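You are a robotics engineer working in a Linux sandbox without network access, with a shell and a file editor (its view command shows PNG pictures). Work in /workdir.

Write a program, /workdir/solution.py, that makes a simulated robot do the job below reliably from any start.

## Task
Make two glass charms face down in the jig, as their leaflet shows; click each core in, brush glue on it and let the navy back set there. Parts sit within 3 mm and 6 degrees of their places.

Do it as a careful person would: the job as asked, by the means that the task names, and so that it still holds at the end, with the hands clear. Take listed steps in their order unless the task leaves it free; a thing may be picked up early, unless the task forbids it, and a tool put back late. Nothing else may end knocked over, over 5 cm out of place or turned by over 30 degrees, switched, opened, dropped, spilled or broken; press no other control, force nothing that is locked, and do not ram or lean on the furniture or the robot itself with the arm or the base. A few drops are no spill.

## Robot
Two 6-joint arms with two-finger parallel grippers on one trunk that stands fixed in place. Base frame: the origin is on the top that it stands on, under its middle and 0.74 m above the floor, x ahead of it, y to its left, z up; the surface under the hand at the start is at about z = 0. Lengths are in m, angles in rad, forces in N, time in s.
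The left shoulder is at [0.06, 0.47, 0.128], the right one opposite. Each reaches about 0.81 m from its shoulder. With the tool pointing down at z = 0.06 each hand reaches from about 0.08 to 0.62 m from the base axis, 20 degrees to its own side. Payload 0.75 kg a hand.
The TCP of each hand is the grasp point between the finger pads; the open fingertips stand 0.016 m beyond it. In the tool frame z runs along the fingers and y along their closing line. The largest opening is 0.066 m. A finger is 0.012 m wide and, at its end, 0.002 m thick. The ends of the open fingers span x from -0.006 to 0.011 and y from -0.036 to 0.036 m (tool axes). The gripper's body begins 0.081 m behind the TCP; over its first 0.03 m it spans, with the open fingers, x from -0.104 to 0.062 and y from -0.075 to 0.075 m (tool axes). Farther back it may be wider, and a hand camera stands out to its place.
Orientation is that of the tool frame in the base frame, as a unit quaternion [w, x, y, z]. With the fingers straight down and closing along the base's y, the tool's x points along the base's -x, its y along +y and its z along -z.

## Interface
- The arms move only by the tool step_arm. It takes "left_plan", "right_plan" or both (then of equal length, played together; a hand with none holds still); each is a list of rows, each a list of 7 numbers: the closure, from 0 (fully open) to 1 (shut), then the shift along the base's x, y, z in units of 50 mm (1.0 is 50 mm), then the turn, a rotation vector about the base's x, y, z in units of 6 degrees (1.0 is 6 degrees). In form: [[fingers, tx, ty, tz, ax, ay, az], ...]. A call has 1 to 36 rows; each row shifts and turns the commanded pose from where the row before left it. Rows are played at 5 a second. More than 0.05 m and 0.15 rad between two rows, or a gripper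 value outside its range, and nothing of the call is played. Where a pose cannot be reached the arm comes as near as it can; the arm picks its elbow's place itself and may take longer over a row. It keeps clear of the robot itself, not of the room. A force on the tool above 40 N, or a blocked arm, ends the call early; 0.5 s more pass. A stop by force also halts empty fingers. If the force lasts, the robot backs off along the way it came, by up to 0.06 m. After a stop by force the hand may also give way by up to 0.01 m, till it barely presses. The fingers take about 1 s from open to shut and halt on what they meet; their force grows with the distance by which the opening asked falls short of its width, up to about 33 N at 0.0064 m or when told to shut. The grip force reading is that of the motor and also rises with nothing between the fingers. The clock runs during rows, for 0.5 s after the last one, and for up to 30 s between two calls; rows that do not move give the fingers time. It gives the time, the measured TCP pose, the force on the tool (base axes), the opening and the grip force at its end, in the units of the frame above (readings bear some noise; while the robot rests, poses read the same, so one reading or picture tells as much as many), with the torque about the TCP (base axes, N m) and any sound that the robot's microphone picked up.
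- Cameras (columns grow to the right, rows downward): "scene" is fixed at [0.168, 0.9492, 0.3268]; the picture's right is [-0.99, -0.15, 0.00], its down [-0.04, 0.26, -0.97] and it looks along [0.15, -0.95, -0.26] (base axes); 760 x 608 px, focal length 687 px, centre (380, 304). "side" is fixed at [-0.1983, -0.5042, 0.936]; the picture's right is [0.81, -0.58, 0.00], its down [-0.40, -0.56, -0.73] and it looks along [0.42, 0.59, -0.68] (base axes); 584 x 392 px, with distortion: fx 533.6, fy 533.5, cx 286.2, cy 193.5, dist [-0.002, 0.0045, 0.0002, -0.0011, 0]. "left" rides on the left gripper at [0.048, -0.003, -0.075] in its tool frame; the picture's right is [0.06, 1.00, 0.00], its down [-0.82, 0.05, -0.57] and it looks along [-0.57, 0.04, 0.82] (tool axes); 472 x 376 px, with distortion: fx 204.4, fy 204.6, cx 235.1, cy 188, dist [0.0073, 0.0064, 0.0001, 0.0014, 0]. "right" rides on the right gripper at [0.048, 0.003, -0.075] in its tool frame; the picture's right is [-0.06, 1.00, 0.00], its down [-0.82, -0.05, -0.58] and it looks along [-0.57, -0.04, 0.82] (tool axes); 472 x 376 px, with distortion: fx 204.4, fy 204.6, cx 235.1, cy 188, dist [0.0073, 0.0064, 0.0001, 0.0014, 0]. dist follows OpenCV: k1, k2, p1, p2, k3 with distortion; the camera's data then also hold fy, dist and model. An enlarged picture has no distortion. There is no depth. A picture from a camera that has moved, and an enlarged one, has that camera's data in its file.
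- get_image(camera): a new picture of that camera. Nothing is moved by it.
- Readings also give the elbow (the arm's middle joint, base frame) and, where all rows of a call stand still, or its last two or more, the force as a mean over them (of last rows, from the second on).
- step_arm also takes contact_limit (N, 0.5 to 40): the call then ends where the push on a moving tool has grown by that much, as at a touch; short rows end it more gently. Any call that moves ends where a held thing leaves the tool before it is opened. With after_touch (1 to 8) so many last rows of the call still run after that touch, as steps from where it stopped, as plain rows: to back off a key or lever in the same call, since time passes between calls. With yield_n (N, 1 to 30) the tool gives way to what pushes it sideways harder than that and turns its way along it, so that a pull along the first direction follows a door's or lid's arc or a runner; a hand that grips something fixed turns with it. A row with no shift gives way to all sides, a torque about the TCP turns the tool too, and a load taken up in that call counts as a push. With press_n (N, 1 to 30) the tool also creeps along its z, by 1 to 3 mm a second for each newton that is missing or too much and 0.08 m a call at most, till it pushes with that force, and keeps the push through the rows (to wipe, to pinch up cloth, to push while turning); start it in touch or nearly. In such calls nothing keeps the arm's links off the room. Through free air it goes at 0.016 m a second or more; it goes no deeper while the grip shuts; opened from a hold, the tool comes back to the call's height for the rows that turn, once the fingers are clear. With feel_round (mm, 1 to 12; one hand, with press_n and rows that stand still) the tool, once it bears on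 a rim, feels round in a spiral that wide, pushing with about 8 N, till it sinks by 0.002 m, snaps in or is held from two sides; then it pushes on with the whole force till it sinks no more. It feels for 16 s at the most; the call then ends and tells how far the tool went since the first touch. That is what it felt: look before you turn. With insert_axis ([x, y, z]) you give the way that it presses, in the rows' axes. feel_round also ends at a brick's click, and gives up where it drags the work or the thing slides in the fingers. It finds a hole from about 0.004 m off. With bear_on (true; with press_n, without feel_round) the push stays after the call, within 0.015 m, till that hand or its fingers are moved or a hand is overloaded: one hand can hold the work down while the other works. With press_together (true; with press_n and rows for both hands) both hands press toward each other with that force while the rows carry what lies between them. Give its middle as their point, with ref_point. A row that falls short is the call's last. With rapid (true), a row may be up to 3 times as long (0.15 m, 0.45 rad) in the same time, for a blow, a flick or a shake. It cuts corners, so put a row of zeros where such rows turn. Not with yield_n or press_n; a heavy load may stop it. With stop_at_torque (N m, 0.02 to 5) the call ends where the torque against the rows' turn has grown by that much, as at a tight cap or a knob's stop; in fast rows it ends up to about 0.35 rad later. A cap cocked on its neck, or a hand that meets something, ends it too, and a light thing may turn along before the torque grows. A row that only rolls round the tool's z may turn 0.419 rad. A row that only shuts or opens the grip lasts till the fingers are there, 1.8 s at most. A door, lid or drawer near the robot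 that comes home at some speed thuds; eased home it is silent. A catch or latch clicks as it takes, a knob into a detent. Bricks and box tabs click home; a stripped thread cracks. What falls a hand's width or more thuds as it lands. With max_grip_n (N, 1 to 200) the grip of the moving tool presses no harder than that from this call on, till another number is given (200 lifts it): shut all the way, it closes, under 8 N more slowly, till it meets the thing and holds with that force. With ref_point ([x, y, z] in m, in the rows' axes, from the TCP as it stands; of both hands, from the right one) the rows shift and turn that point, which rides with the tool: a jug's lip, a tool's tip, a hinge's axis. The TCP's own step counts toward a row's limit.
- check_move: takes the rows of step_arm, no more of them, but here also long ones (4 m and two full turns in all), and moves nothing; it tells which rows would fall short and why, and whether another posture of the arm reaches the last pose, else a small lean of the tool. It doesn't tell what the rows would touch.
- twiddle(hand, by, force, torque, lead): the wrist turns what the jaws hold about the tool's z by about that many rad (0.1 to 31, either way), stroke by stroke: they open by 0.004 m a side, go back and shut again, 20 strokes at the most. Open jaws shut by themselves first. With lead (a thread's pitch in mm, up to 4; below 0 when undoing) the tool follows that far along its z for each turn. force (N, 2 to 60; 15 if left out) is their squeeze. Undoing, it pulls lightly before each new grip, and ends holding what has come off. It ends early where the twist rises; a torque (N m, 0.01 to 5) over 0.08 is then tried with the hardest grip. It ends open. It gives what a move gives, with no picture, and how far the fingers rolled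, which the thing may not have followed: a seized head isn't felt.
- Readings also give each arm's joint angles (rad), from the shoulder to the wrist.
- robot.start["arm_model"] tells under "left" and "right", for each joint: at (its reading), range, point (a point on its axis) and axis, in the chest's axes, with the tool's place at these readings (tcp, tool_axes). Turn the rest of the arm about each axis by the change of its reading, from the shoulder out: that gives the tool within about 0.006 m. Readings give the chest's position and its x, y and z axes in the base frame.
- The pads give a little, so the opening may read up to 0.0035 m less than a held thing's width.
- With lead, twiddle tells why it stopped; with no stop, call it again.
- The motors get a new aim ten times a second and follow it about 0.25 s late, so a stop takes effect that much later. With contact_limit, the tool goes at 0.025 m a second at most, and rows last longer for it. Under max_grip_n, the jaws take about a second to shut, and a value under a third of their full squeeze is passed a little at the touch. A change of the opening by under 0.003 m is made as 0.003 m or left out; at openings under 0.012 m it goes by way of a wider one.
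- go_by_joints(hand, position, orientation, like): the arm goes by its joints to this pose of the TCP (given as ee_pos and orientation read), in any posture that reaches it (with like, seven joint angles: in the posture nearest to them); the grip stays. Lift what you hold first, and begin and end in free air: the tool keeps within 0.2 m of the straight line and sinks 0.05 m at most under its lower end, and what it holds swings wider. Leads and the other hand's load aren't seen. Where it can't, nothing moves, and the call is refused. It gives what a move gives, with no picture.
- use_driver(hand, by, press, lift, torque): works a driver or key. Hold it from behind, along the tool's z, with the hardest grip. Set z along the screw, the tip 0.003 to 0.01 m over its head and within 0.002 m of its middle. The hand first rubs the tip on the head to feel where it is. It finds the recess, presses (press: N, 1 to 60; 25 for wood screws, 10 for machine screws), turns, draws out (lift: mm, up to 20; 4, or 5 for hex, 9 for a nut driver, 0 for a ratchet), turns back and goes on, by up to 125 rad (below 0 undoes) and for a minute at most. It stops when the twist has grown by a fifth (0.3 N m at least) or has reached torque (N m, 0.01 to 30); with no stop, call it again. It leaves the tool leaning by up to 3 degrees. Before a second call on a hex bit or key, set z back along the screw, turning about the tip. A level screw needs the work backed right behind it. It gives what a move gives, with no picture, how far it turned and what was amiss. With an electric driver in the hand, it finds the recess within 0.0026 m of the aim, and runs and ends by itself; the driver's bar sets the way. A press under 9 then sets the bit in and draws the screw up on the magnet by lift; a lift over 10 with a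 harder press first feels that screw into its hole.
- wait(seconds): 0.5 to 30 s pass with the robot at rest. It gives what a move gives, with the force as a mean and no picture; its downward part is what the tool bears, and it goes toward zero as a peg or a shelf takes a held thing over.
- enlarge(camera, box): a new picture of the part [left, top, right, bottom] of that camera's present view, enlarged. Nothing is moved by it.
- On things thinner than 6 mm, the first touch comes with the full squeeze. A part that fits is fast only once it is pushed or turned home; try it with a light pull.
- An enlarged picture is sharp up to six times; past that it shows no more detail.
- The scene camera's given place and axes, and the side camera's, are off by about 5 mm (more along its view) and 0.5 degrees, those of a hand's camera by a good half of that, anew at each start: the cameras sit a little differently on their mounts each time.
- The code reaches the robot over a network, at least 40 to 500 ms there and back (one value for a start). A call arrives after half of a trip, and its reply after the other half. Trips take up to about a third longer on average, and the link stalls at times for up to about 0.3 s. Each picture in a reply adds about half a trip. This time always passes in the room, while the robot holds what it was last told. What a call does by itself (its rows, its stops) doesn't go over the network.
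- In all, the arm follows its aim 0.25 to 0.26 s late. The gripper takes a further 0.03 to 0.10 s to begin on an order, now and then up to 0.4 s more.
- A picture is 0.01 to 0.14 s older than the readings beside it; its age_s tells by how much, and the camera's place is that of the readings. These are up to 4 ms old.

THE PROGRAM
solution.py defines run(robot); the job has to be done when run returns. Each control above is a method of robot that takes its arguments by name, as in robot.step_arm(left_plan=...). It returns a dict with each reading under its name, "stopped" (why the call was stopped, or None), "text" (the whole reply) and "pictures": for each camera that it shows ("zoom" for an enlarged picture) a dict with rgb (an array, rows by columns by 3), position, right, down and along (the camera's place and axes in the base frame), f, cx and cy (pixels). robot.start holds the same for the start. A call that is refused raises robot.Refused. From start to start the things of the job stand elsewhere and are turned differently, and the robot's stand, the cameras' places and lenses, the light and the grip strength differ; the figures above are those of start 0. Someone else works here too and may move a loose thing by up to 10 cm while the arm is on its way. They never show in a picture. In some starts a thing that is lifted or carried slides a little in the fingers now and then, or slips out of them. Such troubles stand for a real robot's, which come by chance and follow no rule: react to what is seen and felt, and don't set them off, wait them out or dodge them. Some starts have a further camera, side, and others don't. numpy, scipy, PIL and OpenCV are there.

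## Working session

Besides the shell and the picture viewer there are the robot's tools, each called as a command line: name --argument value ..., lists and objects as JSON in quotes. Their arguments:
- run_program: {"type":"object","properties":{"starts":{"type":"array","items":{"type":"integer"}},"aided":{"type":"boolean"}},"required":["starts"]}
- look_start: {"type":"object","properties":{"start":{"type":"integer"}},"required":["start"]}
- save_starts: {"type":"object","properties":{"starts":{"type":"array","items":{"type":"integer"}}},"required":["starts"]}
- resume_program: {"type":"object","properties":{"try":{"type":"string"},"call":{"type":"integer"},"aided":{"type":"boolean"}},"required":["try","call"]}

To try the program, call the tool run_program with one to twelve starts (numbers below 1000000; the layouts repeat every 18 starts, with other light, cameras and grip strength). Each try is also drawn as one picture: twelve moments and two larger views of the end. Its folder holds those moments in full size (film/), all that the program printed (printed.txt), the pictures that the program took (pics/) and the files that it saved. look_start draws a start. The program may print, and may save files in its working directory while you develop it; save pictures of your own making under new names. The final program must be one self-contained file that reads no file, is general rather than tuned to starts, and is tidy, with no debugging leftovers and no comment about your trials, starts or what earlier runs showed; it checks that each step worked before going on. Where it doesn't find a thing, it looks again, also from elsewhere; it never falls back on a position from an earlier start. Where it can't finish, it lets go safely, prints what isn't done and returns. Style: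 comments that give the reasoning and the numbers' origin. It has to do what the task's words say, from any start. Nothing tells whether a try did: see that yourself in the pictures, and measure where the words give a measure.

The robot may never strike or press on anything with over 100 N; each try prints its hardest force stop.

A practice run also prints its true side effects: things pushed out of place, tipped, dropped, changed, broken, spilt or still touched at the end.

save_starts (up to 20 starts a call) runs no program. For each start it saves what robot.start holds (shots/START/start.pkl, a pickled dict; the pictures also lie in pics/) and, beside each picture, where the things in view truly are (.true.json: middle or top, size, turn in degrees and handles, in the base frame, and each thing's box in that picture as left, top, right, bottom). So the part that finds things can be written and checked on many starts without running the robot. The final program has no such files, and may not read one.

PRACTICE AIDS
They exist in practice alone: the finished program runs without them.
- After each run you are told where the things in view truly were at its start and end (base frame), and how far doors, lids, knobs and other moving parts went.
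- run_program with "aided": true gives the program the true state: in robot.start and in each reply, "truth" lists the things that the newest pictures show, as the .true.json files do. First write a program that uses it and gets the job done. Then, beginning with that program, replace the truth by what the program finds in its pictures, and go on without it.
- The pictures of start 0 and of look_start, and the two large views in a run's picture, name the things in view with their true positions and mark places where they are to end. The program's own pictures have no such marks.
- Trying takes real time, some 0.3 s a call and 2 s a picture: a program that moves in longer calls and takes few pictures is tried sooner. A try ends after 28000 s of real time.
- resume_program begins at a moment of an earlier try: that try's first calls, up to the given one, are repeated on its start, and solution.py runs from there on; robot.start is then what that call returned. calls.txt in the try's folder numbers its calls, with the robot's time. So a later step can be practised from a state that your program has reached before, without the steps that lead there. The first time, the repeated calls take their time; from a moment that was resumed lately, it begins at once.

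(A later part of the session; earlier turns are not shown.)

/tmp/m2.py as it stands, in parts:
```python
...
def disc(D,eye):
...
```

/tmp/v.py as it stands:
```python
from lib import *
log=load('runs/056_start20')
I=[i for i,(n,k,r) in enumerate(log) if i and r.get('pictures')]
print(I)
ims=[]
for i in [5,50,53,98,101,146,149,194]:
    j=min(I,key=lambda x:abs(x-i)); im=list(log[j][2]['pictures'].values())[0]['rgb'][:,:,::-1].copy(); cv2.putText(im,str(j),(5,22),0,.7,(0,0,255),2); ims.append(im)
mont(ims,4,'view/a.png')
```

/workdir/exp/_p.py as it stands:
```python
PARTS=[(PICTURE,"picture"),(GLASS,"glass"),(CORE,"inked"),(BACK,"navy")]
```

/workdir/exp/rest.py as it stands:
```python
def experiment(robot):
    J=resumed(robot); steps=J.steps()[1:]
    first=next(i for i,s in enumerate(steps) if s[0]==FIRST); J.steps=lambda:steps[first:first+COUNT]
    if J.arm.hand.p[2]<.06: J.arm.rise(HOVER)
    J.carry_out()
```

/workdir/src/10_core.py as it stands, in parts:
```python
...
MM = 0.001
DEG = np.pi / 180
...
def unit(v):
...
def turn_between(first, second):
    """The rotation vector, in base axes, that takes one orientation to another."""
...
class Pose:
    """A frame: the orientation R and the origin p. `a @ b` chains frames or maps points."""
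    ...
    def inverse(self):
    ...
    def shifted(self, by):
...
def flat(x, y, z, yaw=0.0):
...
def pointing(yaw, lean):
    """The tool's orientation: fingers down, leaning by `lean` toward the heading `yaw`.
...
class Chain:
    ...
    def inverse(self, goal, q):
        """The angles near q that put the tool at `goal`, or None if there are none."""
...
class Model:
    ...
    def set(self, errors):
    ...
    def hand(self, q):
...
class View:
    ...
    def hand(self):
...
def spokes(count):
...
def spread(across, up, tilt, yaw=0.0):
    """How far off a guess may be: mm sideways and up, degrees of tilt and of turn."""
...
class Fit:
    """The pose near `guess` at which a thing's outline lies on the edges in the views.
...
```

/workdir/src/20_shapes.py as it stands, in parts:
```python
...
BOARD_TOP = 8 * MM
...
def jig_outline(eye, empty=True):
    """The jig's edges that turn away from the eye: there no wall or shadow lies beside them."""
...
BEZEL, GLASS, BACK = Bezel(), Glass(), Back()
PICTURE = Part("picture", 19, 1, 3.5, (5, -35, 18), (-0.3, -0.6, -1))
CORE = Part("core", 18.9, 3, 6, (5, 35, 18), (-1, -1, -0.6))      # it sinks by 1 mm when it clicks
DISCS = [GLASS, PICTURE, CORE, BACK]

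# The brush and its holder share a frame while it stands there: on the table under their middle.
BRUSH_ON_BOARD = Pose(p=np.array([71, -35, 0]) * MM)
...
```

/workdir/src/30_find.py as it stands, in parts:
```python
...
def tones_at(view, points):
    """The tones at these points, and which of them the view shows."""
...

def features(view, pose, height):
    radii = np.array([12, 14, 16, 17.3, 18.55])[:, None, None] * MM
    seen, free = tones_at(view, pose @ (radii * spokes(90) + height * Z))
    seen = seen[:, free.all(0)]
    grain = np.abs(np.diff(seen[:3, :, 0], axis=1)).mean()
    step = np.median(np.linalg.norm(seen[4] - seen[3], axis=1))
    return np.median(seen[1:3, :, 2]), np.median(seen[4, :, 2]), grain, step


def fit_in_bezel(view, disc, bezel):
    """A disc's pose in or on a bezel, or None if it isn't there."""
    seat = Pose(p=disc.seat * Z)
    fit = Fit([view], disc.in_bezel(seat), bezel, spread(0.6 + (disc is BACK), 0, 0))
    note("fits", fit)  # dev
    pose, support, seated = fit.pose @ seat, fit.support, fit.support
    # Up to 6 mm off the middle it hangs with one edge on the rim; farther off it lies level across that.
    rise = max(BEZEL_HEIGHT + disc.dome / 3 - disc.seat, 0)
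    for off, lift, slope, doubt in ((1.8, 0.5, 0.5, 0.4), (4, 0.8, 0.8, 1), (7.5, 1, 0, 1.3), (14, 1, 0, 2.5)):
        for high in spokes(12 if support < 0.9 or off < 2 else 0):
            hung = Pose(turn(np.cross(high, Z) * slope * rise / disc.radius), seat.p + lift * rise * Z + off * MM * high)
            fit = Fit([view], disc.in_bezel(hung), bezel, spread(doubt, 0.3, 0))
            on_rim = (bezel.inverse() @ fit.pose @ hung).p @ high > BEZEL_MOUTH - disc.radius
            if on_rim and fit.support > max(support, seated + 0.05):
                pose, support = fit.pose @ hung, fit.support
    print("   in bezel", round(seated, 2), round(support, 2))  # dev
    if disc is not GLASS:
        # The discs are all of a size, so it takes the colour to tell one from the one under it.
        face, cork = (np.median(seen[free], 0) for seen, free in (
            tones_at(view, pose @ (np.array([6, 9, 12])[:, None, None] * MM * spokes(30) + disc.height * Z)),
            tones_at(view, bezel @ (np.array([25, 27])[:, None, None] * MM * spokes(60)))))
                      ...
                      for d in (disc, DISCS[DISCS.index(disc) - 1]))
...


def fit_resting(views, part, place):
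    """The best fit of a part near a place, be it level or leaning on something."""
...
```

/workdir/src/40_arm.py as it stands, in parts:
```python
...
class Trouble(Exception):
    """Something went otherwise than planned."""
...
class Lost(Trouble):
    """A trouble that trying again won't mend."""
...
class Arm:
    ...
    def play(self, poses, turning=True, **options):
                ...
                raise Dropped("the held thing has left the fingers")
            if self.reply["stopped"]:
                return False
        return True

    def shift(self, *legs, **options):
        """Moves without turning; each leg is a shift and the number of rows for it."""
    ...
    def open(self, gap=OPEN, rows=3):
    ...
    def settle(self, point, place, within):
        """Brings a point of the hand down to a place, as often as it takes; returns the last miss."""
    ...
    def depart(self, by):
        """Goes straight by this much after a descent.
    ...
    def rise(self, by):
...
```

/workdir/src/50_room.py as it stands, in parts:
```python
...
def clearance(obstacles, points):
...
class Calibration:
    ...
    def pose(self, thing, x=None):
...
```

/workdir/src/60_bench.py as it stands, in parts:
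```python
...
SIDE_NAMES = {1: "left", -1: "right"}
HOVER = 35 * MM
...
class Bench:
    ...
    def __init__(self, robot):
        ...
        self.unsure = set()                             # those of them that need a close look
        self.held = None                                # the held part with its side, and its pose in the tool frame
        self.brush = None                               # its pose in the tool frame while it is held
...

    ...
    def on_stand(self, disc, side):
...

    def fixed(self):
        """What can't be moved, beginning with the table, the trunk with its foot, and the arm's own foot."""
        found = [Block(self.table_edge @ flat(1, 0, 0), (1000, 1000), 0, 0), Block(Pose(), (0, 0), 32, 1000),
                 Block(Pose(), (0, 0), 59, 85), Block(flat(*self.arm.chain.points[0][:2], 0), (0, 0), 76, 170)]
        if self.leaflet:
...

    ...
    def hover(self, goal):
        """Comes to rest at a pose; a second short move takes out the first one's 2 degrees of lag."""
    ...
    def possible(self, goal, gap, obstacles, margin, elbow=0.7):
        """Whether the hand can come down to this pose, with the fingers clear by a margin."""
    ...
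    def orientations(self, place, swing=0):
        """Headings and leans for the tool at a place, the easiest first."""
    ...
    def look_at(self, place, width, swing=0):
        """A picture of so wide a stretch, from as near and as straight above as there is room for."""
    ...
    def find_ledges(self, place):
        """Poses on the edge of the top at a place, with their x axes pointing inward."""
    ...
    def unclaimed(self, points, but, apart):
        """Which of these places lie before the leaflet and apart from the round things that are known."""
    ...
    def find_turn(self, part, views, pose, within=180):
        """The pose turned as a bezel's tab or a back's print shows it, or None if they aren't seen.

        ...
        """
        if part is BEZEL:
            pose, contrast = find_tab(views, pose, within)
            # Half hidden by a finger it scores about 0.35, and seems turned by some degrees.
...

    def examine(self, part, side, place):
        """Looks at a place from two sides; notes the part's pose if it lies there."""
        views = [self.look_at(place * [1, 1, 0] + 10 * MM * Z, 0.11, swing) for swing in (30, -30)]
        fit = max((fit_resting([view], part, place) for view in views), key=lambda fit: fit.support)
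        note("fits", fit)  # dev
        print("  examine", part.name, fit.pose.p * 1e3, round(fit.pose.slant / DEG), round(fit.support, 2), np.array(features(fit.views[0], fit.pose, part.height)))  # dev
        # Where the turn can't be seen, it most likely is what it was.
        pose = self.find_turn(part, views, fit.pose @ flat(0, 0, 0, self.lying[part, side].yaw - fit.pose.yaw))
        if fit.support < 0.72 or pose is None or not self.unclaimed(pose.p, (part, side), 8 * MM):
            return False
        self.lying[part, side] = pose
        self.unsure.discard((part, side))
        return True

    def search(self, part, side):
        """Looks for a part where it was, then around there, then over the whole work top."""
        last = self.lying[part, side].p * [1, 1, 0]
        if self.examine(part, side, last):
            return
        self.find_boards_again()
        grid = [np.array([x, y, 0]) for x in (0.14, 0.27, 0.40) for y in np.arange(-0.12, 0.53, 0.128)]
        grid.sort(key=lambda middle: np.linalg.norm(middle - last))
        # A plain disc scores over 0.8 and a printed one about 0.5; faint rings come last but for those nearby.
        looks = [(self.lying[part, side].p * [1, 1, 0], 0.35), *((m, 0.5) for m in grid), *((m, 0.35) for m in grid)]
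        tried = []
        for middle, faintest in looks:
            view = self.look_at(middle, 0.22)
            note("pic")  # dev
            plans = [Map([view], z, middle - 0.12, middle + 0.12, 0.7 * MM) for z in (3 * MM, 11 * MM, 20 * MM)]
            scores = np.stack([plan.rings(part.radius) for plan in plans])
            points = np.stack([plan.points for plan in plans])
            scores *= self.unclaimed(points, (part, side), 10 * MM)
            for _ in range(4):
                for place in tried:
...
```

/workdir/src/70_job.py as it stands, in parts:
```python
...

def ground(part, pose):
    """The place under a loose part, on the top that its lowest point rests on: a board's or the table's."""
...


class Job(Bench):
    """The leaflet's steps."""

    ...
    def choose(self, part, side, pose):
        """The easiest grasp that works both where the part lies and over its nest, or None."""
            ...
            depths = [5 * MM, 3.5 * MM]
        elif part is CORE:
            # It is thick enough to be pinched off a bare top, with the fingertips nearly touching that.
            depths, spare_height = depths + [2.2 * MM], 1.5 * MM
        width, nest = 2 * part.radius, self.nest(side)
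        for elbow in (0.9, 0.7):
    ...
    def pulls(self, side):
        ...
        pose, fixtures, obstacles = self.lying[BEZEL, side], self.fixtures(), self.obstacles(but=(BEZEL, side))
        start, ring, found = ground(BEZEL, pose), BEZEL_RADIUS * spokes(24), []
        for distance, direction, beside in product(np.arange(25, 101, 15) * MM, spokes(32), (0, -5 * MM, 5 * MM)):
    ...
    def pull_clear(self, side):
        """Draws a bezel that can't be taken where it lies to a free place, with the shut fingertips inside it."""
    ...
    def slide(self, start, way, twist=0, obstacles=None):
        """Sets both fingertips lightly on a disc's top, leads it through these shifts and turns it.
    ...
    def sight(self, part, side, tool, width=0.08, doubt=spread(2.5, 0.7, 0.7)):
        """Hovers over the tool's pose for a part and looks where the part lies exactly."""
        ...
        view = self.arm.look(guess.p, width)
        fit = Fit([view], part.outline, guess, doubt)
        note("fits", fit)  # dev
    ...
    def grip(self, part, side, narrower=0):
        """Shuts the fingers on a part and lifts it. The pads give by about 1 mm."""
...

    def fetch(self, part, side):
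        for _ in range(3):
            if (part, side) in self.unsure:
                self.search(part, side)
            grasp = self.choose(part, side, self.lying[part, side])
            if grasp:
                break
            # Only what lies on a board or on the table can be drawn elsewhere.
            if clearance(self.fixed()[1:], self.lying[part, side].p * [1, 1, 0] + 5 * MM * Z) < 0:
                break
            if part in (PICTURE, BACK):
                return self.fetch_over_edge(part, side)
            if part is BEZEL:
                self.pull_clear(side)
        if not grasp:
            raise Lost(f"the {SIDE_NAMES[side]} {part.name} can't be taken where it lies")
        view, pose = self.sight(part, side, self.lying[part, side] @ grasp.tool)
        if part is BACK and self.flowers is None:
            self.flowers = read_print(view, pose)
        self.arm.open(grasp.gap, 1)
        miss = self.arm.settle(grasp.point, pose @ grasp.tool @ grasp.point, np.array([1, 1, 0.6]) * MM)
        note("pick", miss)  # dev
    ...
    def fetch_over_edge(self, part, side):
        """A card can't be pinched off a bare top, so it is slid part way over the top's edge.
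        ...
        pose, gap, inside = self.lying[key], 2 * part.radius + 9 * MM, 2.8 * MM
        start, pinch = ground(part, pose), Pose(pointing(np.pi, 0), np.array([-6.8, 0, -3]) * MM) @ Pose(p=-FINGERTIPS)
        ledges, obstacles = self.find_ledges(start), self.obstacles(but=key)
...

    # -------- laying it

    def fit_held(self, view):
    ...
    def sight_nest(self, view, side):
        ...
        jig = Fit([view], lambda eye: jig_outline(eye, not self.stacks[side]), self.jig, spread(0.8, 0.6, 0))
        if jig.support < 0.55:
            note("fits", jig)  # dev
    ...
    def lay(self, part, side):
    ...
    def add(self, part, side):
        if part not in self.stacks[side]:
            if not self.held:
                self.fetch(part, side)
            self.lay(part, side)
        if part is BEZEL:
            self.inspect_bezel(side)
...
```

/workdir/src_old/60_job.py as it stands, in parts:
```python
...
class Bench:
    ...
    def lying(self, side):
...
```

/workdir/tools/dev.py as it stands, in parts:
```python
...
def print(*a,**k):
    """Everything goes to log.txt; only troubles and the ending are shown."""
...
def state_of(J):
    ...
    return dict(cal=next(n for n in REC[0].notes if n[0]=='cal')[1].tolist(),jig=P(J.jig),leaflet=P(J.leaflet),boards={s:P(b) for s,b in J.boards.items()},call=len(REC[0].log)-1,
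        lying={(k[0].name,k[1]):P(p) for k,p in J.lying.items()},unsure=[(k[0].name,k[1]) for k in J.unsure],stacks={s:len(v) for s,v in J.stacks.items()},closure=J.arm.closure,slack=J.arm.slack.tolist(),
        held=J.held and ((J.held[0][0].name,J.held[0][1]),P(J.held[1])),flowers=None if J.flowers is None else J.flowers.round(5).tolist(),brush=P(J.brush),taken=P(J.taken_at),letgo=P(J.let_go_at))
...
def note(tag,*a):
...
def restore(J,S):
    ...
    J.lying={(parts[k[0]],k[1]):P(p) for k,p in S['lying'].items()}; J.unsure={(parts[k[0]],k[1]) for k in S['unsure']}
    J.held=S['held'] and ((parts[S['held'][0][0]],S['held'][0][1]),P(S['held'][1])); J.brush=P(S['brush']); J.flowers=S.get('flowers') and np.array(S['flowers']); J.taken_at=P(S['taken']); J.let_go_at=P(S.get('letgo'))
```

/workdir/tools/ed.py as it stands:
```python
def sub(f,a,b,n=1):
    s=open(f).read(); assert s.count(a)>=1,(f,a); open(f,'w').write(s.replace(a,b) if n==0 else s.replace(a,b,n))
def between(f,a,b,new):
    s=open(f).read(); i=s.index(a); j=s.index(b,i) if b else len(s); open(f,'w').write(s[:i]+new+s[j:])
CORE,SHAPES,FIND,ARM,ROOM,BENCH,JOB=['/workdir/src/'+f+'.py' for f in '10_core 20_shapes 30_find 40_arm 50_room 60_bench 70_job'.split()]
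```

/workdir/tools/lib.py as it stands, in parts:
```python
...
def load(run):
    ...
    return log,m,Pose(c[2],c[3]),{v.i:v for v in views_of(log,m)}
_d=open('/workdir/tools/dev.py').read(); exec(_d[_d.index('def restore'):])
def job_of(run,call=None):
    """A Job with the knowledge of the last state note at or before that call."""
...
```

View /workdir/view/a.png

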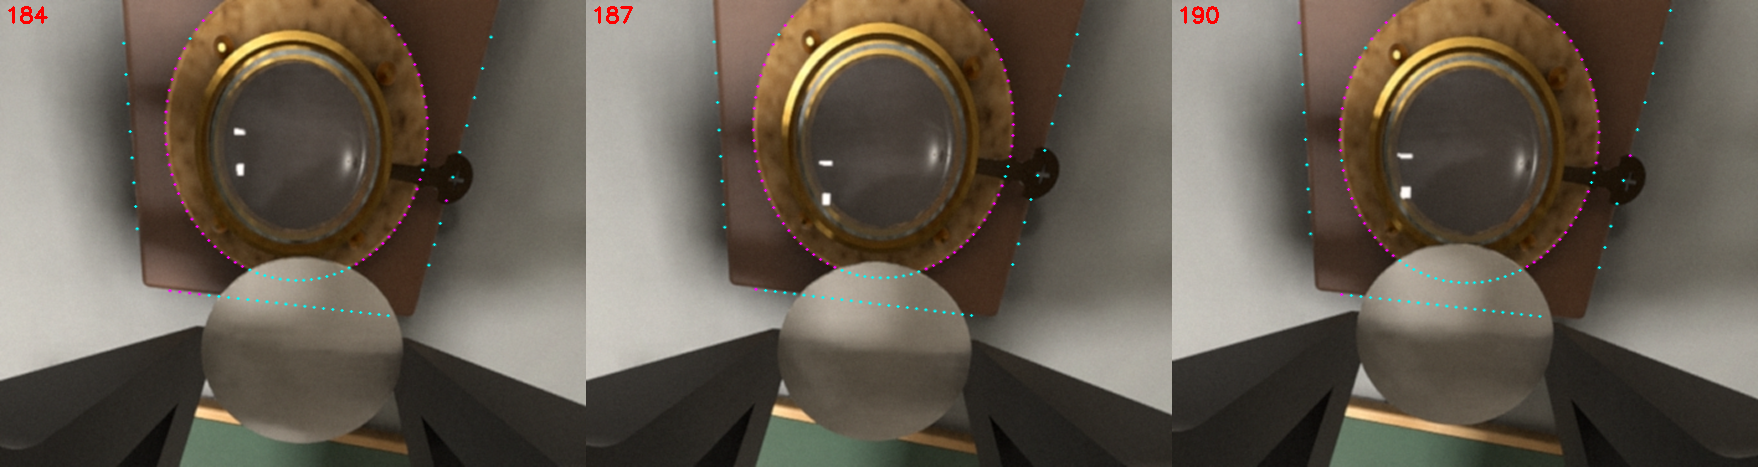

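```bash
cd /workdir && echo $PYTHONPATH; cp /tmp/v.py tools/v.py; python tools/v.py
```

```text
[2, 6, 12, 19, 21, 28, 33, 38, 46, 50, 54, 60, 67, 69, 76, 81, 86, 94, 98, 102, 108, 115, 117, 124, 129, 134, 142, 146, 150, 156, 163, 165, 172, 177, 182, 190, 194]
```

View /workdir/view/a.png

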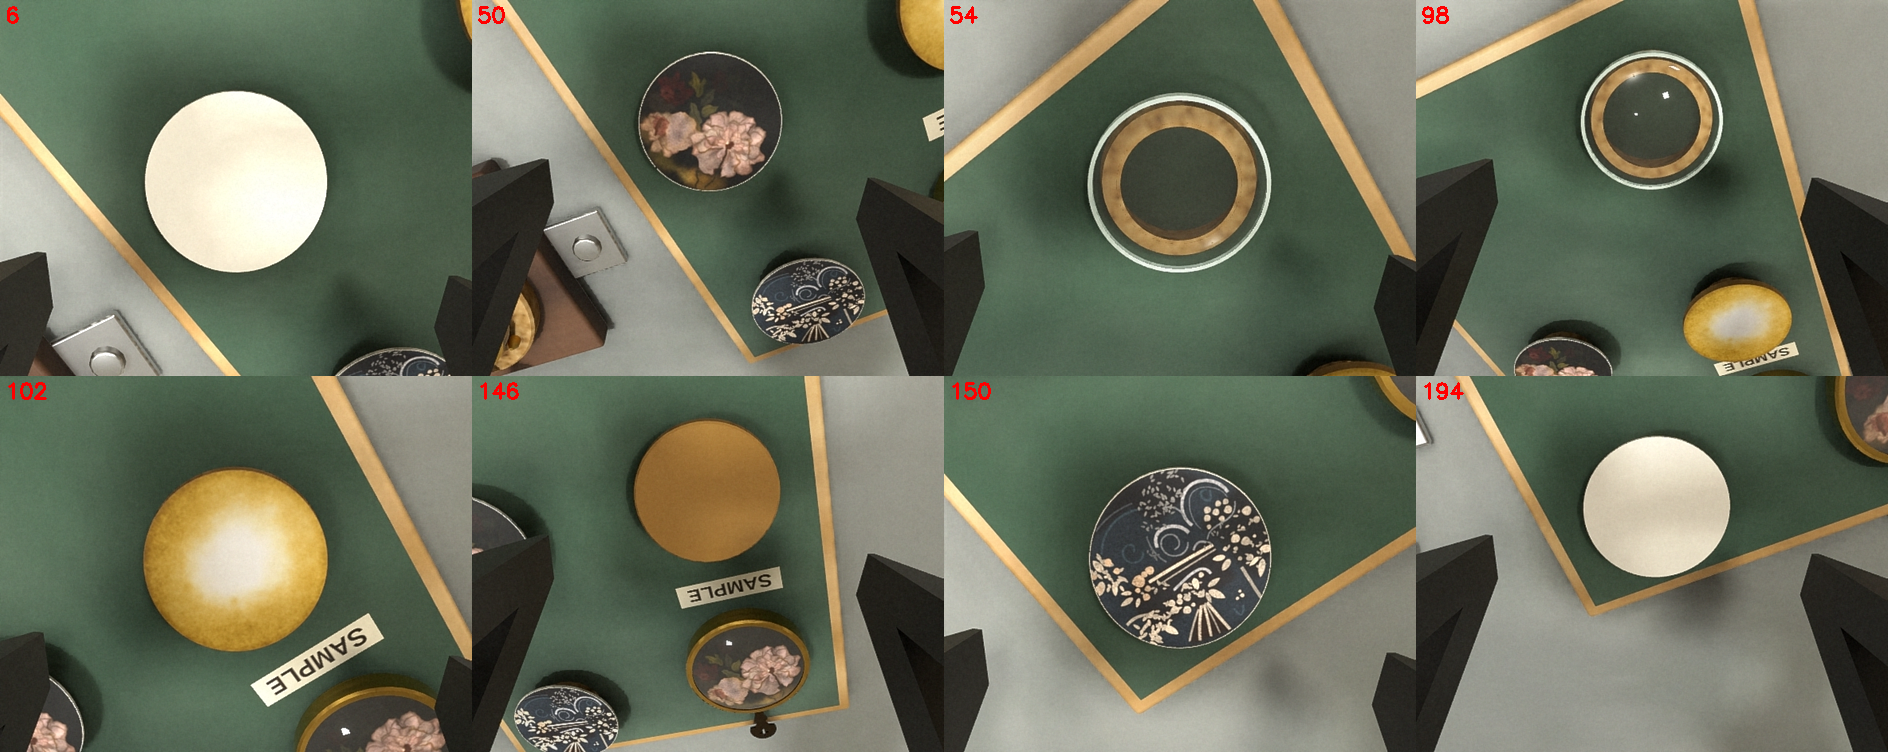

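```bash
cd /workdir && sed -n '/^17[0-9]/,/^21[0-9]/p' runs/055_start23/log.txt | head -50; cat > tools/t39.py <<'E'
from lib import *
J,log,V=job_of('runs/055_start23',184)
for i in (184,187,190):
    v=V[i]
    for d in (spread(.8,.6,0),spread(2,2,0),spread(1,1,1),spread(2,2,1,1)):
        f=Fit([v],lambda eye:jig_outline(eye,False),J.jig,d); print(i,round(f.support,2),(f.pose.p-J.jig.p)*1e3,turn_between(J.jig.R,f.pose.R)/DEG)
    print(v.q/DEG)
E
python tools/t39.py
```

```text
172 picture -1 [0.35 0.58 1.1 ] 1.0 yaw -93 lean 0
178    pick [-0.41  0.5  -0.63]
184    held [-0.13  0.36  0.53] -0.5 0.93
184 Trouble: the jig isn't seen clearly.
187    held [-0.09  0.18  0.55] -0.2 0.94
187 Trouble: the jig isn't seen clearly.
190    held [ 0.2  -0.43 -0.03] 0.0 0.95
190 Trouble: the jig isn't seen clearly.
193    held [-0.12  0.18  0.06] 0.1 0.96
193    nest [ 0.24 -0.04  0.78] 0.59 [-0.7 -0.2] 0.91
196    lay [-0.22  0.21 -0.34]
201    nest [0.06 0.16 0.2 ] 0.88 [-0.68 -0.27] 0.84
201    in bezel 0.95 0.95
201    inspect tab 0 0 TRUE bra(294,120 y-90 t0 z28) gla(285,120 y-85 t0 z23) pic(284,120 y-90 t0 z24)
201    disc at [ 0.18 -0.44  0.  ] 0
205 core 1 [-0.7  -0.33  1.59] 0.94 yaw -63 lean 0
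210    pick [-0.1  -0.34 -0.24]Traceback (most recent call last):
  File "/workdir/tools/t39.py", line 2, in <module>
    J,log,V=job_of('runs/055_start23',184)
            ~~~~~~^^^^^^^^^^^^^^^^^^^^^^^^
  File "/workdir/tools/lib.py", line 43, in job_of
    log,m,jig,V=setup(run); SS=[n[1] for n in notes('runs/'+run) if n[0]=='state']; S=SS[0] if call is None else [s for s in SS if s['call']<=call][-1]
                ~~~~~^^^^^
  File "/workdir/tools/lib.py", line 38, in setup
    log=load('runs/'+run); N=notes('runs/'+run); c=next(n for n in N if n[0]=='cal'); m=Model(log[0][2]); m.set(c[1])
  File "/workdir/tools/lib.py", line 7, in load
    L=pickle.load(open(run+'/log.pkl','rb'))
                  ~~~~^^^^^^^^^^^^^^^^^^^^^
FileNotFoundError: [Errno 2] No such file or directory: 'runs/runs/055_start23/log.pkl'
```

```bash
cd /workdir && sed -i "s#'runs/055_start23'#'055_start23'#" tools/t39.py && python tools/t39.py; grep -h ' nest ' runs/055*/log.txt | sed 's/.*nest \[[^]]*\] //' | awk '{print $1}' | sort -n | awk '{a[NR]=$1} END{for(i=1;i<=20;i++)printf "%s ",a[i]; print "median",a[int(NR/2)],NR}'
```

```text
184 0.54 [0.43 0.15 0.98] [-0. -0. -0.]
184 0.54 [0.43 0.15 1.02] [ 0. -0. -0.]
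184 0.61 [0.8  0.21 1.22] [ 0.24 -1.54  0.  ]
184 0.62 [1.29 0.04 0.86] [-0.32  0.18 -1.3 ]
[ 58.83  20.96  90.02  -1.83  68.78 -28.09]
187 0.52 [0.45 0.02 0.79] [ 0. -0. -0.]
187 0.51 [0.45 0.02 0.81] [ 0. -0. -0.]
187 0.59 [0.44 0.31 1.8 ] [ 1.33  0.04 -0.  ]
187 0.61 [0.5  0.34 2.  ] [ 1.51  0.93 -0.37]
[ 59.16  23.05  87.36  -1.46  71.35 -28.02]
190 0.49 [0.2  0.1  0.75] [-0.  0. -0.]
190 0.48 [0.2  0.1  0.78] [-0.  0. -0.]
190 0.5 [ 0.17 -0.02  0.4 ] [-0.5   0.12 -0.  ]
190 0.53 [0.83 0.05 0.72] [-0.14  0.5  -1.08]
[ 59.35  22.85  88.09  -1.99  71.76 -28.18]
0.59 0.6 0.66 0.66 0.68 0.68 0.69 0.69 0.7 0.7 0.71 0.71 0.72 0.73 0.74 0.74 0.74 0.75 0.75 0.75 median 0.87 192
```

```bash
cd /workdir && cat > tools/t40.py <<'E'
from lib import *
import re
for run in sorted(glob.glob('runs/05[25]_*')):
    log=pickle.load(open(run+'/log.pkl','rb')); I=[i for i,(n,k,r) in enumerate(log) if "robot's body" in r.get('text','')]
    if I: print(run,I,re.findall(r"[^\n]*robot's body[^\n]*",log[I[0]][2]['text'])[0][:400], log[I[0]][2]['left_ee_pos'],log[I[0]][2]['stopped'])
E
python tools/t40.py; grep -n -B6 -A8 'Trouble' runs/055_start28/log.txt | head -60
```

```text
runs/052_start16 [163, 166, 167, 168, 169, 170, 171, 172, 173, 174, 175, 176, 177, 178, 179, 180, 181] left hand out of reach, approached as far as the arm can: row 5 (row 5: the arm would meet the robot's body; short by 0.006 m and 0.0 rad) [0.2106, 0.4595, 0.0756] None
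runs/055_start28 [150, 151, 152, 153, 154, 155, 156, 157, 158, 159, 160, 162, 163, 164, 165] left hand out of reach, approached as far as the arm can: row 5 (row 5: the arm would meet the robot's body; short by 0.005 m and 0.0 rad) [0.2168, 0.4496, 0.0489] None
9- 70    lay [ 0.22  0.46 -0.83]
10- 75    inspect tab 1 0.89 TRUE bra(294,200 y-90 t0 z28)
11- 75    bezel at [-0.92  0.03 -0.14] 1
12- 79   examine bezel [392.84  94.84  -0.49] 0 0.97 [0.07 0.75 0.02 0.26]
13- 83 bezel -1 [-0.03 -0.16  0.16] 0.95 yaw -60 lean 0
14- 91    pick [0.03 0.09 0.16]
15: 94 Trouble: the held thing has left the fingers.
16- 98    inspect tab 0 0.29 TRUE 
17- 98    bezel at [1.04 0.23 0.1 ] 4
18: 98 Trouble: the right bezel isn't down between the pins.
19-102   examine bezel [307.83 101.81  15.07] 14 0.18 [0.15 0.15 0.06 0.03]
20-114 board 1 [-0.06 -0.01  0.  ] 0
21-114 board -1 [-0.02 -0.1   0.  ] 0
22-116   ring [365.96  79.77   3.  ] 0.96
23-120   examine bezel [364.89  80.77  -0.34] 0 0.98 [0.09 0.8  0.03 0.32]
24-124 bezel -1 [ 0.11 -0.32 -0.01] 0.87 yaw -43 lean 0
25-127    pick [ 0.19 -0.23  0.2 ]
26-133    held [0.28 0.36 0.31] 0.6 0.93
27-134   tab 0
28-139    lay [-0.13  0.13 -0.33]
29-144    inspect tab 1 0.92 TRUE bra(294,119 y-89 t0 z28)
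30-144    bezel at [-0.16 -0.74 -0.29] 0
31-148 glass 1 [ 0.06 -0.2   1.64] 0.89 yaw -50 lean -5
32:165 Trouble: the hand doesn't come to rest at its place.
33-171   examine glass [206.86 447.96  20.53] 1 0.99 [0.4  0.01 0.04 0.9 ]
34-174 glass 1 [-0.1  -0.19  0.19] 0.85 yaw -20 lean -5
35-180    pick [ 0.12 -0.46 -0.72]
36-186    held [-0.52  0.1   1.18] 2.4 0.81
37-186    nest [0.14 0.1  0.5 ] 0.74 [-0.76  0.04] 0.97
38-190    lay [ 0.06 -0.08  0.26]
39-195    nest [-0.12  0.02  0.45] 0.86 [-0.77  0.05] 0.93
40-195    in bezel 0.91 0.91
```

```bash
cd /workdir && cat tools/yaws.py tools/drops.py tools/t38.py | head -70; ls runs | wc -l; ls runs | grep -E '^0(3[0-9]|4[0-9])' | tr '\n' ' '
```

```text
from lib import *
# usage: yaws.py runs... : the true turn of each disc: on its stand, held (less the hand's own turn), laid, at the end
for run in sys.argv[1:]:
    log,m,jig,V=setup(run); N=notes('runs/'+run); out=[]
    lines=open('runs/'+run+'/log.txt').read().split('\n')
    for j,l in enumerate(lines):
        w=l.split()
        if len(w)>3 and w[1] in('glass','picture','core','back') and w[2] in('1','-1'):
            i=int(w[0]); key={'glass':'glass','picture':'picture','core':'inked','back':'navy'}[w[1]]; side=int(w[2])
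            def near(i,p):
                T=[t for t in log[i][2].get('truth',[]) if t['name'].startswith(key)]
                return min(T,key=lambda t:np.linalg.norm(np.array(t['centre'])-p)) if T else None
            hy=lambda v:np.arctan2(-v.hand.R[0,1],v.hand.R[1,1])/DEG
            t0=near(i,V[i].hand@FINGERTIPS-.035*Z)
            h=next((int(x.split()[0]) for x in lines[j:] if x.split()[1:2]==['held']),None); e=next((int(x.split()[0]) for x in lines[j:] if x.split()[1:2]==['inspect']),None)
            if not(h and e and t0): continue
            pk=next(int(x.split()[0]) for x in lines[j:] if x.split()[1:2]==['pick']); ly=next((int(x.split()[0]) for x in lines[j:] if x.split()[1:2]==['lay']),None)
            if not ly: continue
            H=lambda c:(lambda r:m.hand(m.chain.refined(read_pose(r,'left'),np.array(r['left_joint angles'])[m.chain.used])))(log[c][2])
            y=lambda P:np.arctan2(-P.R[0,1],P.R[1,1])/DEG
            t1=near(h,V[h].hand@FINGERTIPS); t2=near(e,jig@np.array([0,side*.04,.024]))
            W=lambda a:(a+180)%360-180
            if t1 and t2: out.append('%s%+d roll %+.0f cmd %+.0f drop %+.0f =%+.0f'%(w[1][:3],side,W(t1['yaw']-hy(V[h])-t0['yaw']+y(H(pk))),W(t0['yaw']-y(H(pk))+y(H(ly))+90),W(t2['yaw']-y(H(ly))-t1['yaw']+hy(V[h])),W(t2['yaw']+90)))
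    print(run,' | '.join(out))
from lib import *
# usage: drops.py runs... : each slip with the time since the grip, the move, the hand's place and how the part landed
held_time=0; lifts=0
for run in sys.argv[1:]:
    run=run.replace('runs/','')
    try: log,m,jig,V=setup(run)
    except Exception: continue
    H=lambda r:m.hand(m.chain.refined(read_pose(r,'left'),np.array(r['left_joint angles'])[m.chain.used]))
    grip=None; prev=None; L=open('runs/'+run+'/log.txt').read().split('\n')
    for i,(n,k,r) in enumerate(log):
        if 'left_ee_pos' not in r: continue
        if 'max_grip_n' in k and r['left_finger_gap']>.01: grip=(i,r['time'],k['max_grip_n']); lifts+=1
        elif grip and 'left the tool' in (r.get('stopped') or ''):
            name=[l.split()[1:3] for l in L if l.split()[1:2] in(['bezel'],['glass'],['picture'],['core'],['back']) and l.split()[2] in('1','-1') and int(l.split()[0])<i][-1]
            key={'bezel':'brass','core':'inked','back':'navy'}.get(name[0],name[0]); p=H(r)@FINGERTIPS; out=''
            for n2,k2,r2 in log[i+1:i+30]:
                T=[t for t in r2.get('truth',[]) if t['name'].startswith(key) and r2.get('pictures') and np.linalg.norm((np.array(t['centre'])-p)[:2])<.16]
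                if T: out=' '.join('(%d,%d z%d t%d)'%(*np.array(t['centre'])*1e3,t['tilt']) for t in T); break
            print(run[4:],i,*name,'F',grip[2],'after %.0f s'%(r['time']-grip[1]),r['stopped'][11:17],'of',len(k['left_plan']),'from',((H(prev)@FINGERTIPS)*1e3).round(),'to',(p*1e3).round(),'jig',(jig.p[:2]*1e3).round(),out)
            held_time+=r['time']-grip[1]; grip=None
        elif grip and k.get('left_plan') and k['left_plan'][0][0]<1: held_time+=r['time']-grip[1]; grip=None
        prev=r
print(lifts,round(held_time))
from lib import *
import time
# ring scores at the true loose parts and elsewhere, in the search pictures of runs
for run in sys.argv[1:]:
    log,m,jig,V=setup(run); N=notes('runs/'+run); L=open('runs/'+run+'/log.txt').read().split('\n')
    calls=sorted({int(l.split()[0]) for l in L if l.split()[1:2]==['ring']}&{n[0] for n in N if isinstance(n[1],str) and n[1]=='pic'})
    for i in calls[:9]:
        v=V[i]; c=v.camera; ray=c.R@np.r_[((v.size-1)/2-v.centre)/v.f,1]; middle=c.p-ray*c.p[2]/ray[2]; t=time.time()
        plans=[Map([v],z,middle-.12,middle+.12,.7*MM) for z in (3*MM,11*MM,20*MM)]
        S=np.stack([p.rings(.019) for p in plans]); P=np.stack([p.points for p in plans]); out=[]
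        T=log[i][2].get('truth',[])
        for _ in range(4):
            p=P.reshape(-1,3)[S.argmax()]; tt=min(T,key=lambda t:np.linalg.norm((np.array(t['centre'])-p)[:2])); d=np.linalg.norm((np.array(tt['centre'])-p)[:2])
            out.append('%.2f %s'%(S.max(),'%s t%d d%d'%(tt['name'][:5],tt['tilt'],d*1e3) if d<.014 else '(%d,%d,%d)'%tuple(p*1e3))); S*=np.linalg.norm((P-p)[...,:2],axis=-1)>.022
        print(run[4:],i,' | '.join(out),round(time.time()-t,1))
107
030_start16 030_start2 030_start5 030_start6 030_start7 030_start8 031_start16 031_start2 031_start5 031_start6 031_start7 031_start8 032_start1 032_start10 032_start11 032_start12 032_start17 032_start4 032_start6 032_start7 033_start11 034_start11 035_start11 036_start11 037_start11 038_start11 039_start11 040_start11 041_start11 042_start11 043_start11 044_start11 045_start11 046_start11 047_start1 047_start10 047_start11 047_start12 047_start16 047_start4 047_start6 047_start7 048_start12 049_start7 
```

```bash
cd /workdir && python tools/drops.py runs/03[0-2]* runs/047* runs/052* runs/055* 2>&1 | cut -c1-220
```

```text
Traceback (most recent call last):
  File "/workdir/tools/drops.py", line 9, in <module>
    grip=None; prev=None; L=open('runs/'+run+'/log.txt').read().split('\n')
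                            ~~~~^^^^^^^^^^^^^^^^^^^^^^^^
FileNotFoundError: [Errno 2] No such file or directory: 'runs/030_start16/log.txt'
```

```bash
cd /workdir && for p in bezel glass picture core back; do grep -hE "^ *[0-9]+ $p -?1 \[" runs/055*/log.txt | sed 's/.*\[//; s/\].*//' | awk -v p=$p '{s+=$3; q+=$3*$3; n++} END{printf "%s n=%d dz mean %.2f sd %.2f\n",p,n,s/n,sqrt(q/n-s*s/n/n)}'; done; grep -h 'examine' runs/0[345]*/log.txt | grep -v bezel | awk '{print}' | cut -c1-100 | grep -E '\] -?[0-9]+ (0\.[89]|1\.0)' | head -50; python - <<'E'
import json,glob
f=sorted(glob.glob('/workdir/shots/*/pics/*scene*.true.json'))[0]
for t in json.load(open(f)) if isinstance(json.load(open(f)),list) else json.load(open(f)).get('things',[]): print(t['name'],t['foot_top_z'])
E
```

```text
bezel n=26 dz mean 0.05 sd 0.20
glass n=24 dz mean 1.31 sd 0.57
picture n=25 dz mean 0.88 sd 0.54
core n=20 dz mean 1.00 sd 0.42
back n=20 dz mean 0.06 sd 0.42
356   examine back [368.62 262.77  -2.06] 1 0.94 [0.07 0.06 0.24 0.17]
131   examine glass [303.55 322.23  12.66] 1 0.94 [0.16 0.06 0.01 0.97]
  4   examine back [368.73 262.62  -1.72] 1 0.93 [0.07 0.07 0.24 0.16]
  4   examine back [368.78 262.64  -1.75] 1 0.93 [0.07 0.07 0.24 0.16]
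143   examine back [-91.07 244.89  -1.11] 1 0.94 [0.07 0.09 0.24 0.18]
  4   examine back [368.78 262.64  -1.75] 1 0.93 [0.07 0.07 0.24 0.16]
135   examine back [294.11 117.36  25.96] 28 0.88 [0.73 0.8  0.05 0.19]
139   examine back [292.39 197.36  27.27] 30 0.99 [0.64 0.76 0.04 0.15]
145   examine back [292.34 198.05  26.96] 34 1.0 [0.72 0.84 0.05 0.15]
151   examine back [222.78 170.62  -1.9 ] 2 0.89 [0.06 0.08 0.22 0.12]
272   examine back [293.76 117.51  26.06] 29 0.85 [0.74 0.81 0.05 0.2 ]
292   examine back [ 247.52 -100.67   -5.28] 12 0.85 [0.55 0.44 0.06 0.11]
302   examine back [263.52 466.71  -7.99] 1 1.0 [0.49 0.42 0.04 0.1 ]
310   examine back [397.96 435.48  18.9 ] 3 0.96 [0.14 0.2  0.09 0.12]
326   examine back [398.56 433.76  19.2 ] 1 0.94 [0.13 0.25 0.09 0.17]
192   examine picture [342.55 410.25  20.1 ] 3 1.0 [0.67 0.74 0.02 0.16]
196   examine picture [325.98 349.52  16.72] 23 1.0 [0.04 0.04 0.01 0.07]
160   examine picture [315.65 168.04  20.59] 26 0.99 [0.15 0.15 0.02 0.02]
409   examine back [335.71 120.94  24.78] 35 0.81 [0.05 0.09 0.31 0.24]
437   examine back [320.13 -67.27  -7.35] 10 0.81 [0.52 0.43 0.08 0.14]
447   examine back [319.87 -67.81  -8.01] 10 0.82 [0.52 0.45 0.07 0.13]
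471   examine back [376.27 431.45  18.84] 3 1.0 [0.1  0.14 0.08 0.11]
477   examine back [243.56 382.72  -6.9 ] 9 0.82 [0.49 0.4  0.05 0.17]
196   examine glass [279.56 119.55  24.16] 12 0.87 [0.12 0.12 0.02 0.74]
220   examine glass [281.64 198.27  21.41] 4 0.92 [0.15 0.22 0.03 0.48]
234   examine glass [256.79 -69.18  17.8 ] 2 0.8 [0.8  0.88 0.03 0.15]
244   examine glass [281.58 198.44  21.52] 4 0.96 [0.14 0.18 0.03 0.55]
274   examine glass [278.16 437.9   18.62] 2 0.88 [0.54 0.7  0.02 0.15]
298   examine glass [278.24 437.36  18.34] 2 0.88 [0.75 0.83 0.02 0.15]
 52   examine glass [283.6  110.84  24.58] 29 0.88 [0.29 0.15 0.03 0.57]
 78   examine glass [232.71  47.89   6.36] 5 0.95 [0.09 0.1  0.02 0.7 ]
187   examine glass [207.98 456.7   20.97] 1 1.0 [0.44 0.05 0.05 1.2 ]
526   examine back [348.67 428.36  21.03] 1 1.0 [0.16 0.47 0.11 0.41]
172   examine picture [343.24 203.02  24.01] 1 0.97 [0.16 0.15 0.03 0.52]
190   examine picture [397.33 164.2    3.28] 23 1.0 [0.19 0.16 0.12 0.18]
295   examine picture [235.16 378.47  -7.52] 2 1.0 [0.52 0.46 0.04 0.11]
202   examine picture [303.6  172.17  21.87] 26 1.0 [0.09 0.09 0.01 0.03]
238   examine picture [330.04 175.01   9.1 ] 24 1.0 [0.08 0.08 0.01 0.03]
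279   examine picture [286.75  -3.32  20.13] 1 1.0 [0.07 0.07 0.01 0.03]
128   examine glass [291.69 118.75   5.19] 2 0.82 [0.14 0.57 0.06 0.43]
132   examine glass [397.66 114.9    1.26] 0 0.94 [-0.01 -0.    0.02  0.59]
171   examine glass [206.86 447.96  20.53] 1 0.99 [0.4  0.01 0.04 0.9 ]
brass bezel [0.0, 0.008]
glass cabochon [0.014, 0.021]
picture disc [0.018, 0.019]
navy card back [0.018, 0.019]
brass bezel [0.0, 0.008]
glass cabochon [0.014, 0.021]
picture disc [0.018, 0.019]
navy card back [0.018, 0.019]
inked core [0.018, 0.021]
inked core [0.018, 0.021]
album page [0.016, 0.019]
album page [0.016, 0.019]
album front cover [0.016, 0.019]
page board [0.0, 0.016]
nut board [0.0, 0.008]
album back cover [0.0, 0.024]
```

```bash
cd /workdir && cat > tools/e.py <<'E'
from ed import *
sub(SHAPES,"DISCS = [GLASS, PICTURE, CORE, BACK]\n","DISCS = [GLASS, PICTURE, CORE, BACK]\nCARDS = [PICTURE, BACK]     # each has a plain face and a printed one\n")
between(FIND,"def features(","def fit_in_bezel",'''def face_tones(fit, radii):
    """The tones on rings about a fitted disc's middle."""
    return tones_at(fit.views[0], fit.pose @ (np.array(radii)[:, None, None] * MM * spokes(90) + 2 * MM * Z))[0]


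def is_printed(fit):
    """From one point of a ring to the next, a print changes by over 0.1 and plain card by under 0.04."""
    return np.abs(np.diff(face_tones(fit, [12, 14, 16])[..., 0])).mean() > 0.065


def has_hub(fit):
    """A core's inked face is white in the middle and golden around that; the other is brown all over."""
    middle, around = np.median(face_tones(fit, [3, 15])[..., 2], axis=1)
    return around - middle > 0.2


''')
sub(BENCH,"        self.held = None    ","        self.flipped = set()                            # those that lie upside down\n        self.held = None    ")
sub(BENCH,"(0, 0), 76, 170)]","(0, 0), 84, 170)]")
sub(BENCH,'''    def fixed(self):''','''    def ground(self, point):
        """The place under a point, on a board or else on the table."""
        on_board = any((np.abs(board.inverse() @ point)[:2] < [0.1075, 0.07]).all() for board in self.boards.values())
        return np.r_[point[:2], BOARD_TOP * on_board]

    def looks(self, part, side):
        """The kind of part whose outline this one shows: upside down, each card looks like the other."""
        return CARDS[part is PICTURE] if part in CARDS and (part, side) in self.flipped else part

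    def fixed(self):''')
between(BENCH,"    def examine(","    def search(",'''    def examine(self, part, side, place):
        """Looks at a place from two sides; if the part lies there, notes its pose and which side is up."""
        key, flipped = (part, side), False
        views = [self.look_at(place * [1, 1, 0] + 10 * MM * Z, 0.11, swing) for swing in (30, -30)]
        fits = {kind: max((fit_resting([view], kind, place) for view in views), key=lambda fit: fit.support)
                for kind in (CARDS if part in CARDS else [part])}
        fit = max(fits.values(), key=lambda fit: fit.support)
        height = fit.pose.p[2] - self.ground(fit.pose.p)[2]
        if part in CARDS:
            kind = BACK if is_printed(fit) else PICTURE
            fit, flipped = fits[kind], kind is not part
        elif part is CORE:
            flipped = not has_hub(fit)
        elif part is GLASS:
            # It looks the same either way, but on a flat top its dome holds the rim 5 mm up.
            flipped = height < 3.3 * MM or (height > 8 * MM and key in self.flipped)
        note("fits", fit)  # dev
        print("  examine", part.name, fit.pose.p * 1e3, round(fit.pose.slant / DEG), round(fit.support, 2), "flipped" * bool(flipped))  # dev
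        # Where the turn can't be seen, it most likely is what it was.
        pose = fit.pose @ flat(0, 0, 0, self.lying[key].yaw - fit.pose.yaw)
        if not flipped:
            pose = self.find_turn(part, views, pose)
        # A smaller ring, such as an empty stand, passes for a disc that lies under the table's top.
        if fit.support < 0.72 or pose is None or pose.p[2] < -4 * MM or not self.unclaimed(pose.p, key, 8 * MM):
            return False
        # The distance is the least sure, so what seems sunk into the table is drawn up along the line of sight.
        ray = fit.cameras[0].p - pose.p
        self.lying[key] = pose.shifted(max(part.radius * np.sin(pose.slant) - pose.p[2], 0) * ray / ray[2])
        self.unsure.discard(key)
        self.flipped = self.flipped - {key} | ({key} if flipped else set())
        return True

''')
sub(ARM,'''            if self.reply["stopped"]:
                return False''','''            if "meet the robot's body" in self.reply["text"]:
                raise Trouble("the arm would meet the robot's body")
            if self.reply["stopped"]:
                return False''')
between(JOB,"def ground(","class Job(","")
sub(JOB,"ground(BEZEL, pose)","self.ground(pose.p)")
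sub(JOB,"ground(part, pose), Pose","self.ground(pose.p), Pose")
sub(JOB,"jig.support < 0.55","jig.support < 0.4")
sub(JOB,"fit = Fit([view], part.outline, guess, doubt)","fit = Fit([view], self.looks(part, side).outline, guess, doubt)")
sub(JOB,'''        elif part is CORE:
            # It is thick enough to be pinched off a bare top, with the fingertips nearly touching that.
            depths, spare_height = depths + [2.2 * MM], 1.5 * MM
''','''        elif part not in CARDS:
            # It is thick enough to be pinched off a bare top, with the fingertips nearly touching that.
            depths, spare_height = depths + [0.75 * part.height], 1.5 * MM
''')
sub(JOB,"if part in (PICTURE, BACK):","if part in CARDS:")
sub(JOB,"if part is BACK and self.flowers is None:","if self.looks(part, side) is part is BACK and self.flowers is None:")
sub(JOB,'''    # -------- laying it
''','''    # -------- turning it over, after a fall

    def bring(self, R, place):
        """Brings the held disc's middle down to a place; returns that middle in the tool frame."""
        (disc, _), held = self.held
        middle = held @ (disc.height / 2 * Z)
        self.hover(Pose(R, place + HOVER * Z - R @ middle))
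        self.arm.settle(middle, place, np.ones(3) * 1.5 * MM)
        return middle

    def let_go(self):
        """Leaves the held disc where it is, to be looked at afresh."""
        key, held = self.held
        pose = self.arm.hand @ held
        self.arm.open(2 * key[0].radius + 7 * MM, 1)
        self.held, self.lying[key] = None, flat(*pose.p, pose.yaw)
        self.unsure.add(key)
        self.arm.rise(HOVER)

    def put_on_stand(self, disc, side):
        """The stand presses the disc level between the pads."""
        stand, obstacles = self.stand(disc, side), self.obstacles()
        for yaw, _ in self.orientations(stand.p):
            tool = flat(*stand.p, yaw) @ flat(0, 0, 0, np.pi - self.held[1].inverse().yaw) @ self.held[1].inverse()
            if self.possible(tool, 2 * disc.radius + 7 * MM, obstacles, 1 * MM):
                break
        else:
            raise Lost(f"the {disc.name} can't be put on its stand")
        self.bring(tool.R, stand.p + 14 * MM * Z)
        self.arm.shift((-12 * MM * Z, 10))
        self.let_go()

    def turn_over(self, disc, side):
        """The table's edge swings the disc round between the pads: by 50 degrees from below, then from the side."""
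        arm, (edge,) = self.arm, self.find_ledges(np.zeros(3))
        # It only swings when it is held by the middle of the pads, and for that it has to lie on its stand.
        if not self.on_stand(disc, side):
            self.fetch(disc, side)
            self.put_on_stand(disc, side)
        self.fetch(disc, side)
        inward = edge.R[:, 0]
        self.bring(pointing(edge.yaw + np.pi, 0), edge @ (np.array([-12, 0, 10]) * MM))
        arm.shift((-15 * MM * Z, 10), (2 * MM * inward - 12 * MM * Z, 10))
        arm.shift((-15 * MM * inward, 3), (60 * MM * Z, 3))
        middle = self.bring(pointing(edge.yaw, 0), edge @ (np.array([-24, 0, 9]) * MM))
        arm.depart(6 * MM * inward)
        for ahead in range(-12, 25, 6):
            arm.shift((edge @ (np.array([ahead, 0, 9]) * MM) - arm.hand @ middle, 3))
        self.held = ((disc, side), arm.hand.inverse() @ flat(*arm.hand @ middle, 0))
        # Only on a flat top does a glass show which side is up.
        if disc is GLASS:
            return self.let_go()
        arm.rise(HOVER)
        self.put_on_stand(disc, side)

    # -------- laying it
''')
sub(JOB,'''        if part not in self.stacks[side]:
            if not self.held:
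                self.fetch(part, side)
            self.lay(part, side)
''','''        key = (part, side)
        if part not in self.stacks[side]:
            if self.held and key in self.flipped:
                self.put_on_stand(part, side)
            for _ in range(3 * (not self.held)):
                if key in self.unsure:
                    self.search(part, side)
                if key not in self.flipped:
                    self.fetch(part, side)
                    break
                self.turn_over(part, side)
            if not self.held:
                raise Lost(f"the {SIDE_NAMES[side]} {part.name} stays upside down")
            self.lay(part, side)
''')
sub('/workdir/tools/dev.py',"unsure=[(k[0].name,k[1]) for k in J.unsure],","unsure=[(k[0].name,k[1]) for k in J.unsure],flipped=[(k[0].name,k[1]) for k in J.flipped],")
sub('/workdir/tools/dev.py',"    J.held=S['held'] and","    J.flipped={(parts[k[0]],k[1]) for k in S.get('flipped',[])}\n    J.held=S['held'] and")
E
python tools/e.py; grep -n "ground(" src/*.py
```

```text
src/60_bench.py:36:    def ground(self, point):
src/60_bench.py:304:        height = fit.pose.p[2] - self.ground(fit.pose.p)[2]
src/70_job.py:150:        start, ring, found = self.ground(pose.p), BEZEL_RADIUS * spokes(24), []
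src/70_job.py:281:        start, pinch = self.ground(pose.p), Pose(pointing(np.pi, 0), np.array([-6.8, 0, -3]) * MM) @ Pose(p=-FINGERTIPS)
```

```bash
cd /workdir && cat > tools/e.py <<'E'
from ed import *
sub(JOB,"if self.looks(part, side) is part is BACK and self.flowers is None:","if part is BACK and self.flowers is None and (part, side) not in self.flipped:")
sub(JOB,"tool = flat(*stand.p, yaw) @ flat(0, 0, 0, np.pi - self.held[1].inverse().yaw) @ self.held[1].inverse()","tool = flat(*stand.p, yaw + np.pi - grip.yaw) @ grip")
sub(JOB,"stand, obstacles = self.stand(disc, side), self.obstacles()","stand, obstacles, grip = self.stand(disc, side), self.obstacles(), self.held[1].inverse()")
sub(JOB,"range(-12, 25, 6)","range(-12, 43, 6)")
between(JOB,"        key = (part, side)\n        if part not in self.stacks","        if part is BEZEL:\n            self.inspect_bezel",'''        if part not in self.stacks[side]:
            if self.held and (part, side) in self.flipped:
                self.put_on_stand(part, side)
            if not self.held:
                self.fetch_right_side_up(part, side)
            self.lay(part, side)
''')
sub(JOB,'''        self.put_on_stand(disc, side)

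    # -------- laying it
''','''        self.put_on_stand(disc, side)

    def fetch_right_side_up(self, part, side):
        for _ in range(3):
            if (part, side) in self.unsure:
                self.search(part, side)
            if (part, side) not in self.flipped:
                return self.fetch(part, side)
            self.turn_over(part, side)
        raise Lost(f"the {SIDE_NAMES[side]} {part.name} stays upside down")

    # -------- laying it
''')
between(JOB,"    def fetch(self","        if not grasp:",'''    def fetch(self, part, side):
        for _ in range(3):
            if (part, side) in self.unsure:
                self.search(part, side)
            pose = self.lying[part, side]
            grasp = self.choose(part, side, pose)
            # Only what lies on a board or on the table can be drawn elsewhere.
            if grasp or clearance(self.fixed()[1:], pose.p * [1, 1, 0] + 5 * MM * Z) < 0:
                break
            if part is BEZEL:
                self.pull_clear(side)
            elif pose.slant > 8 * DEG:
                # It is drawn off what it leans on.
                downhill = unit(pose.R[:, 2] * [1, 1, 0])
                self.unsure.add((part, side))
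                moved = self.slide(pose.p + 5 * MM * downhill + (part.height + 2 * MM) * Z, np.array([18 * MM * downhill]),
                                   0, self.obstacles(but=(part, side)))
                self.lying[part, side] = pose.shifted(moved)
            elif part in CARDS:
                return self.fetch_over_edge(part, side)
''')
E
python tools/e.py; echo 'FIRST,COUNT="laying the left glass",1' > exp/_p.py; python tools/mkres.py 055_start27 106 exp/_p.py exp/rest.py
```

```text
built
states at [38, 38, 65, 92, 102, 106]
resume at call 106 {1: 1, -1: 1}
```

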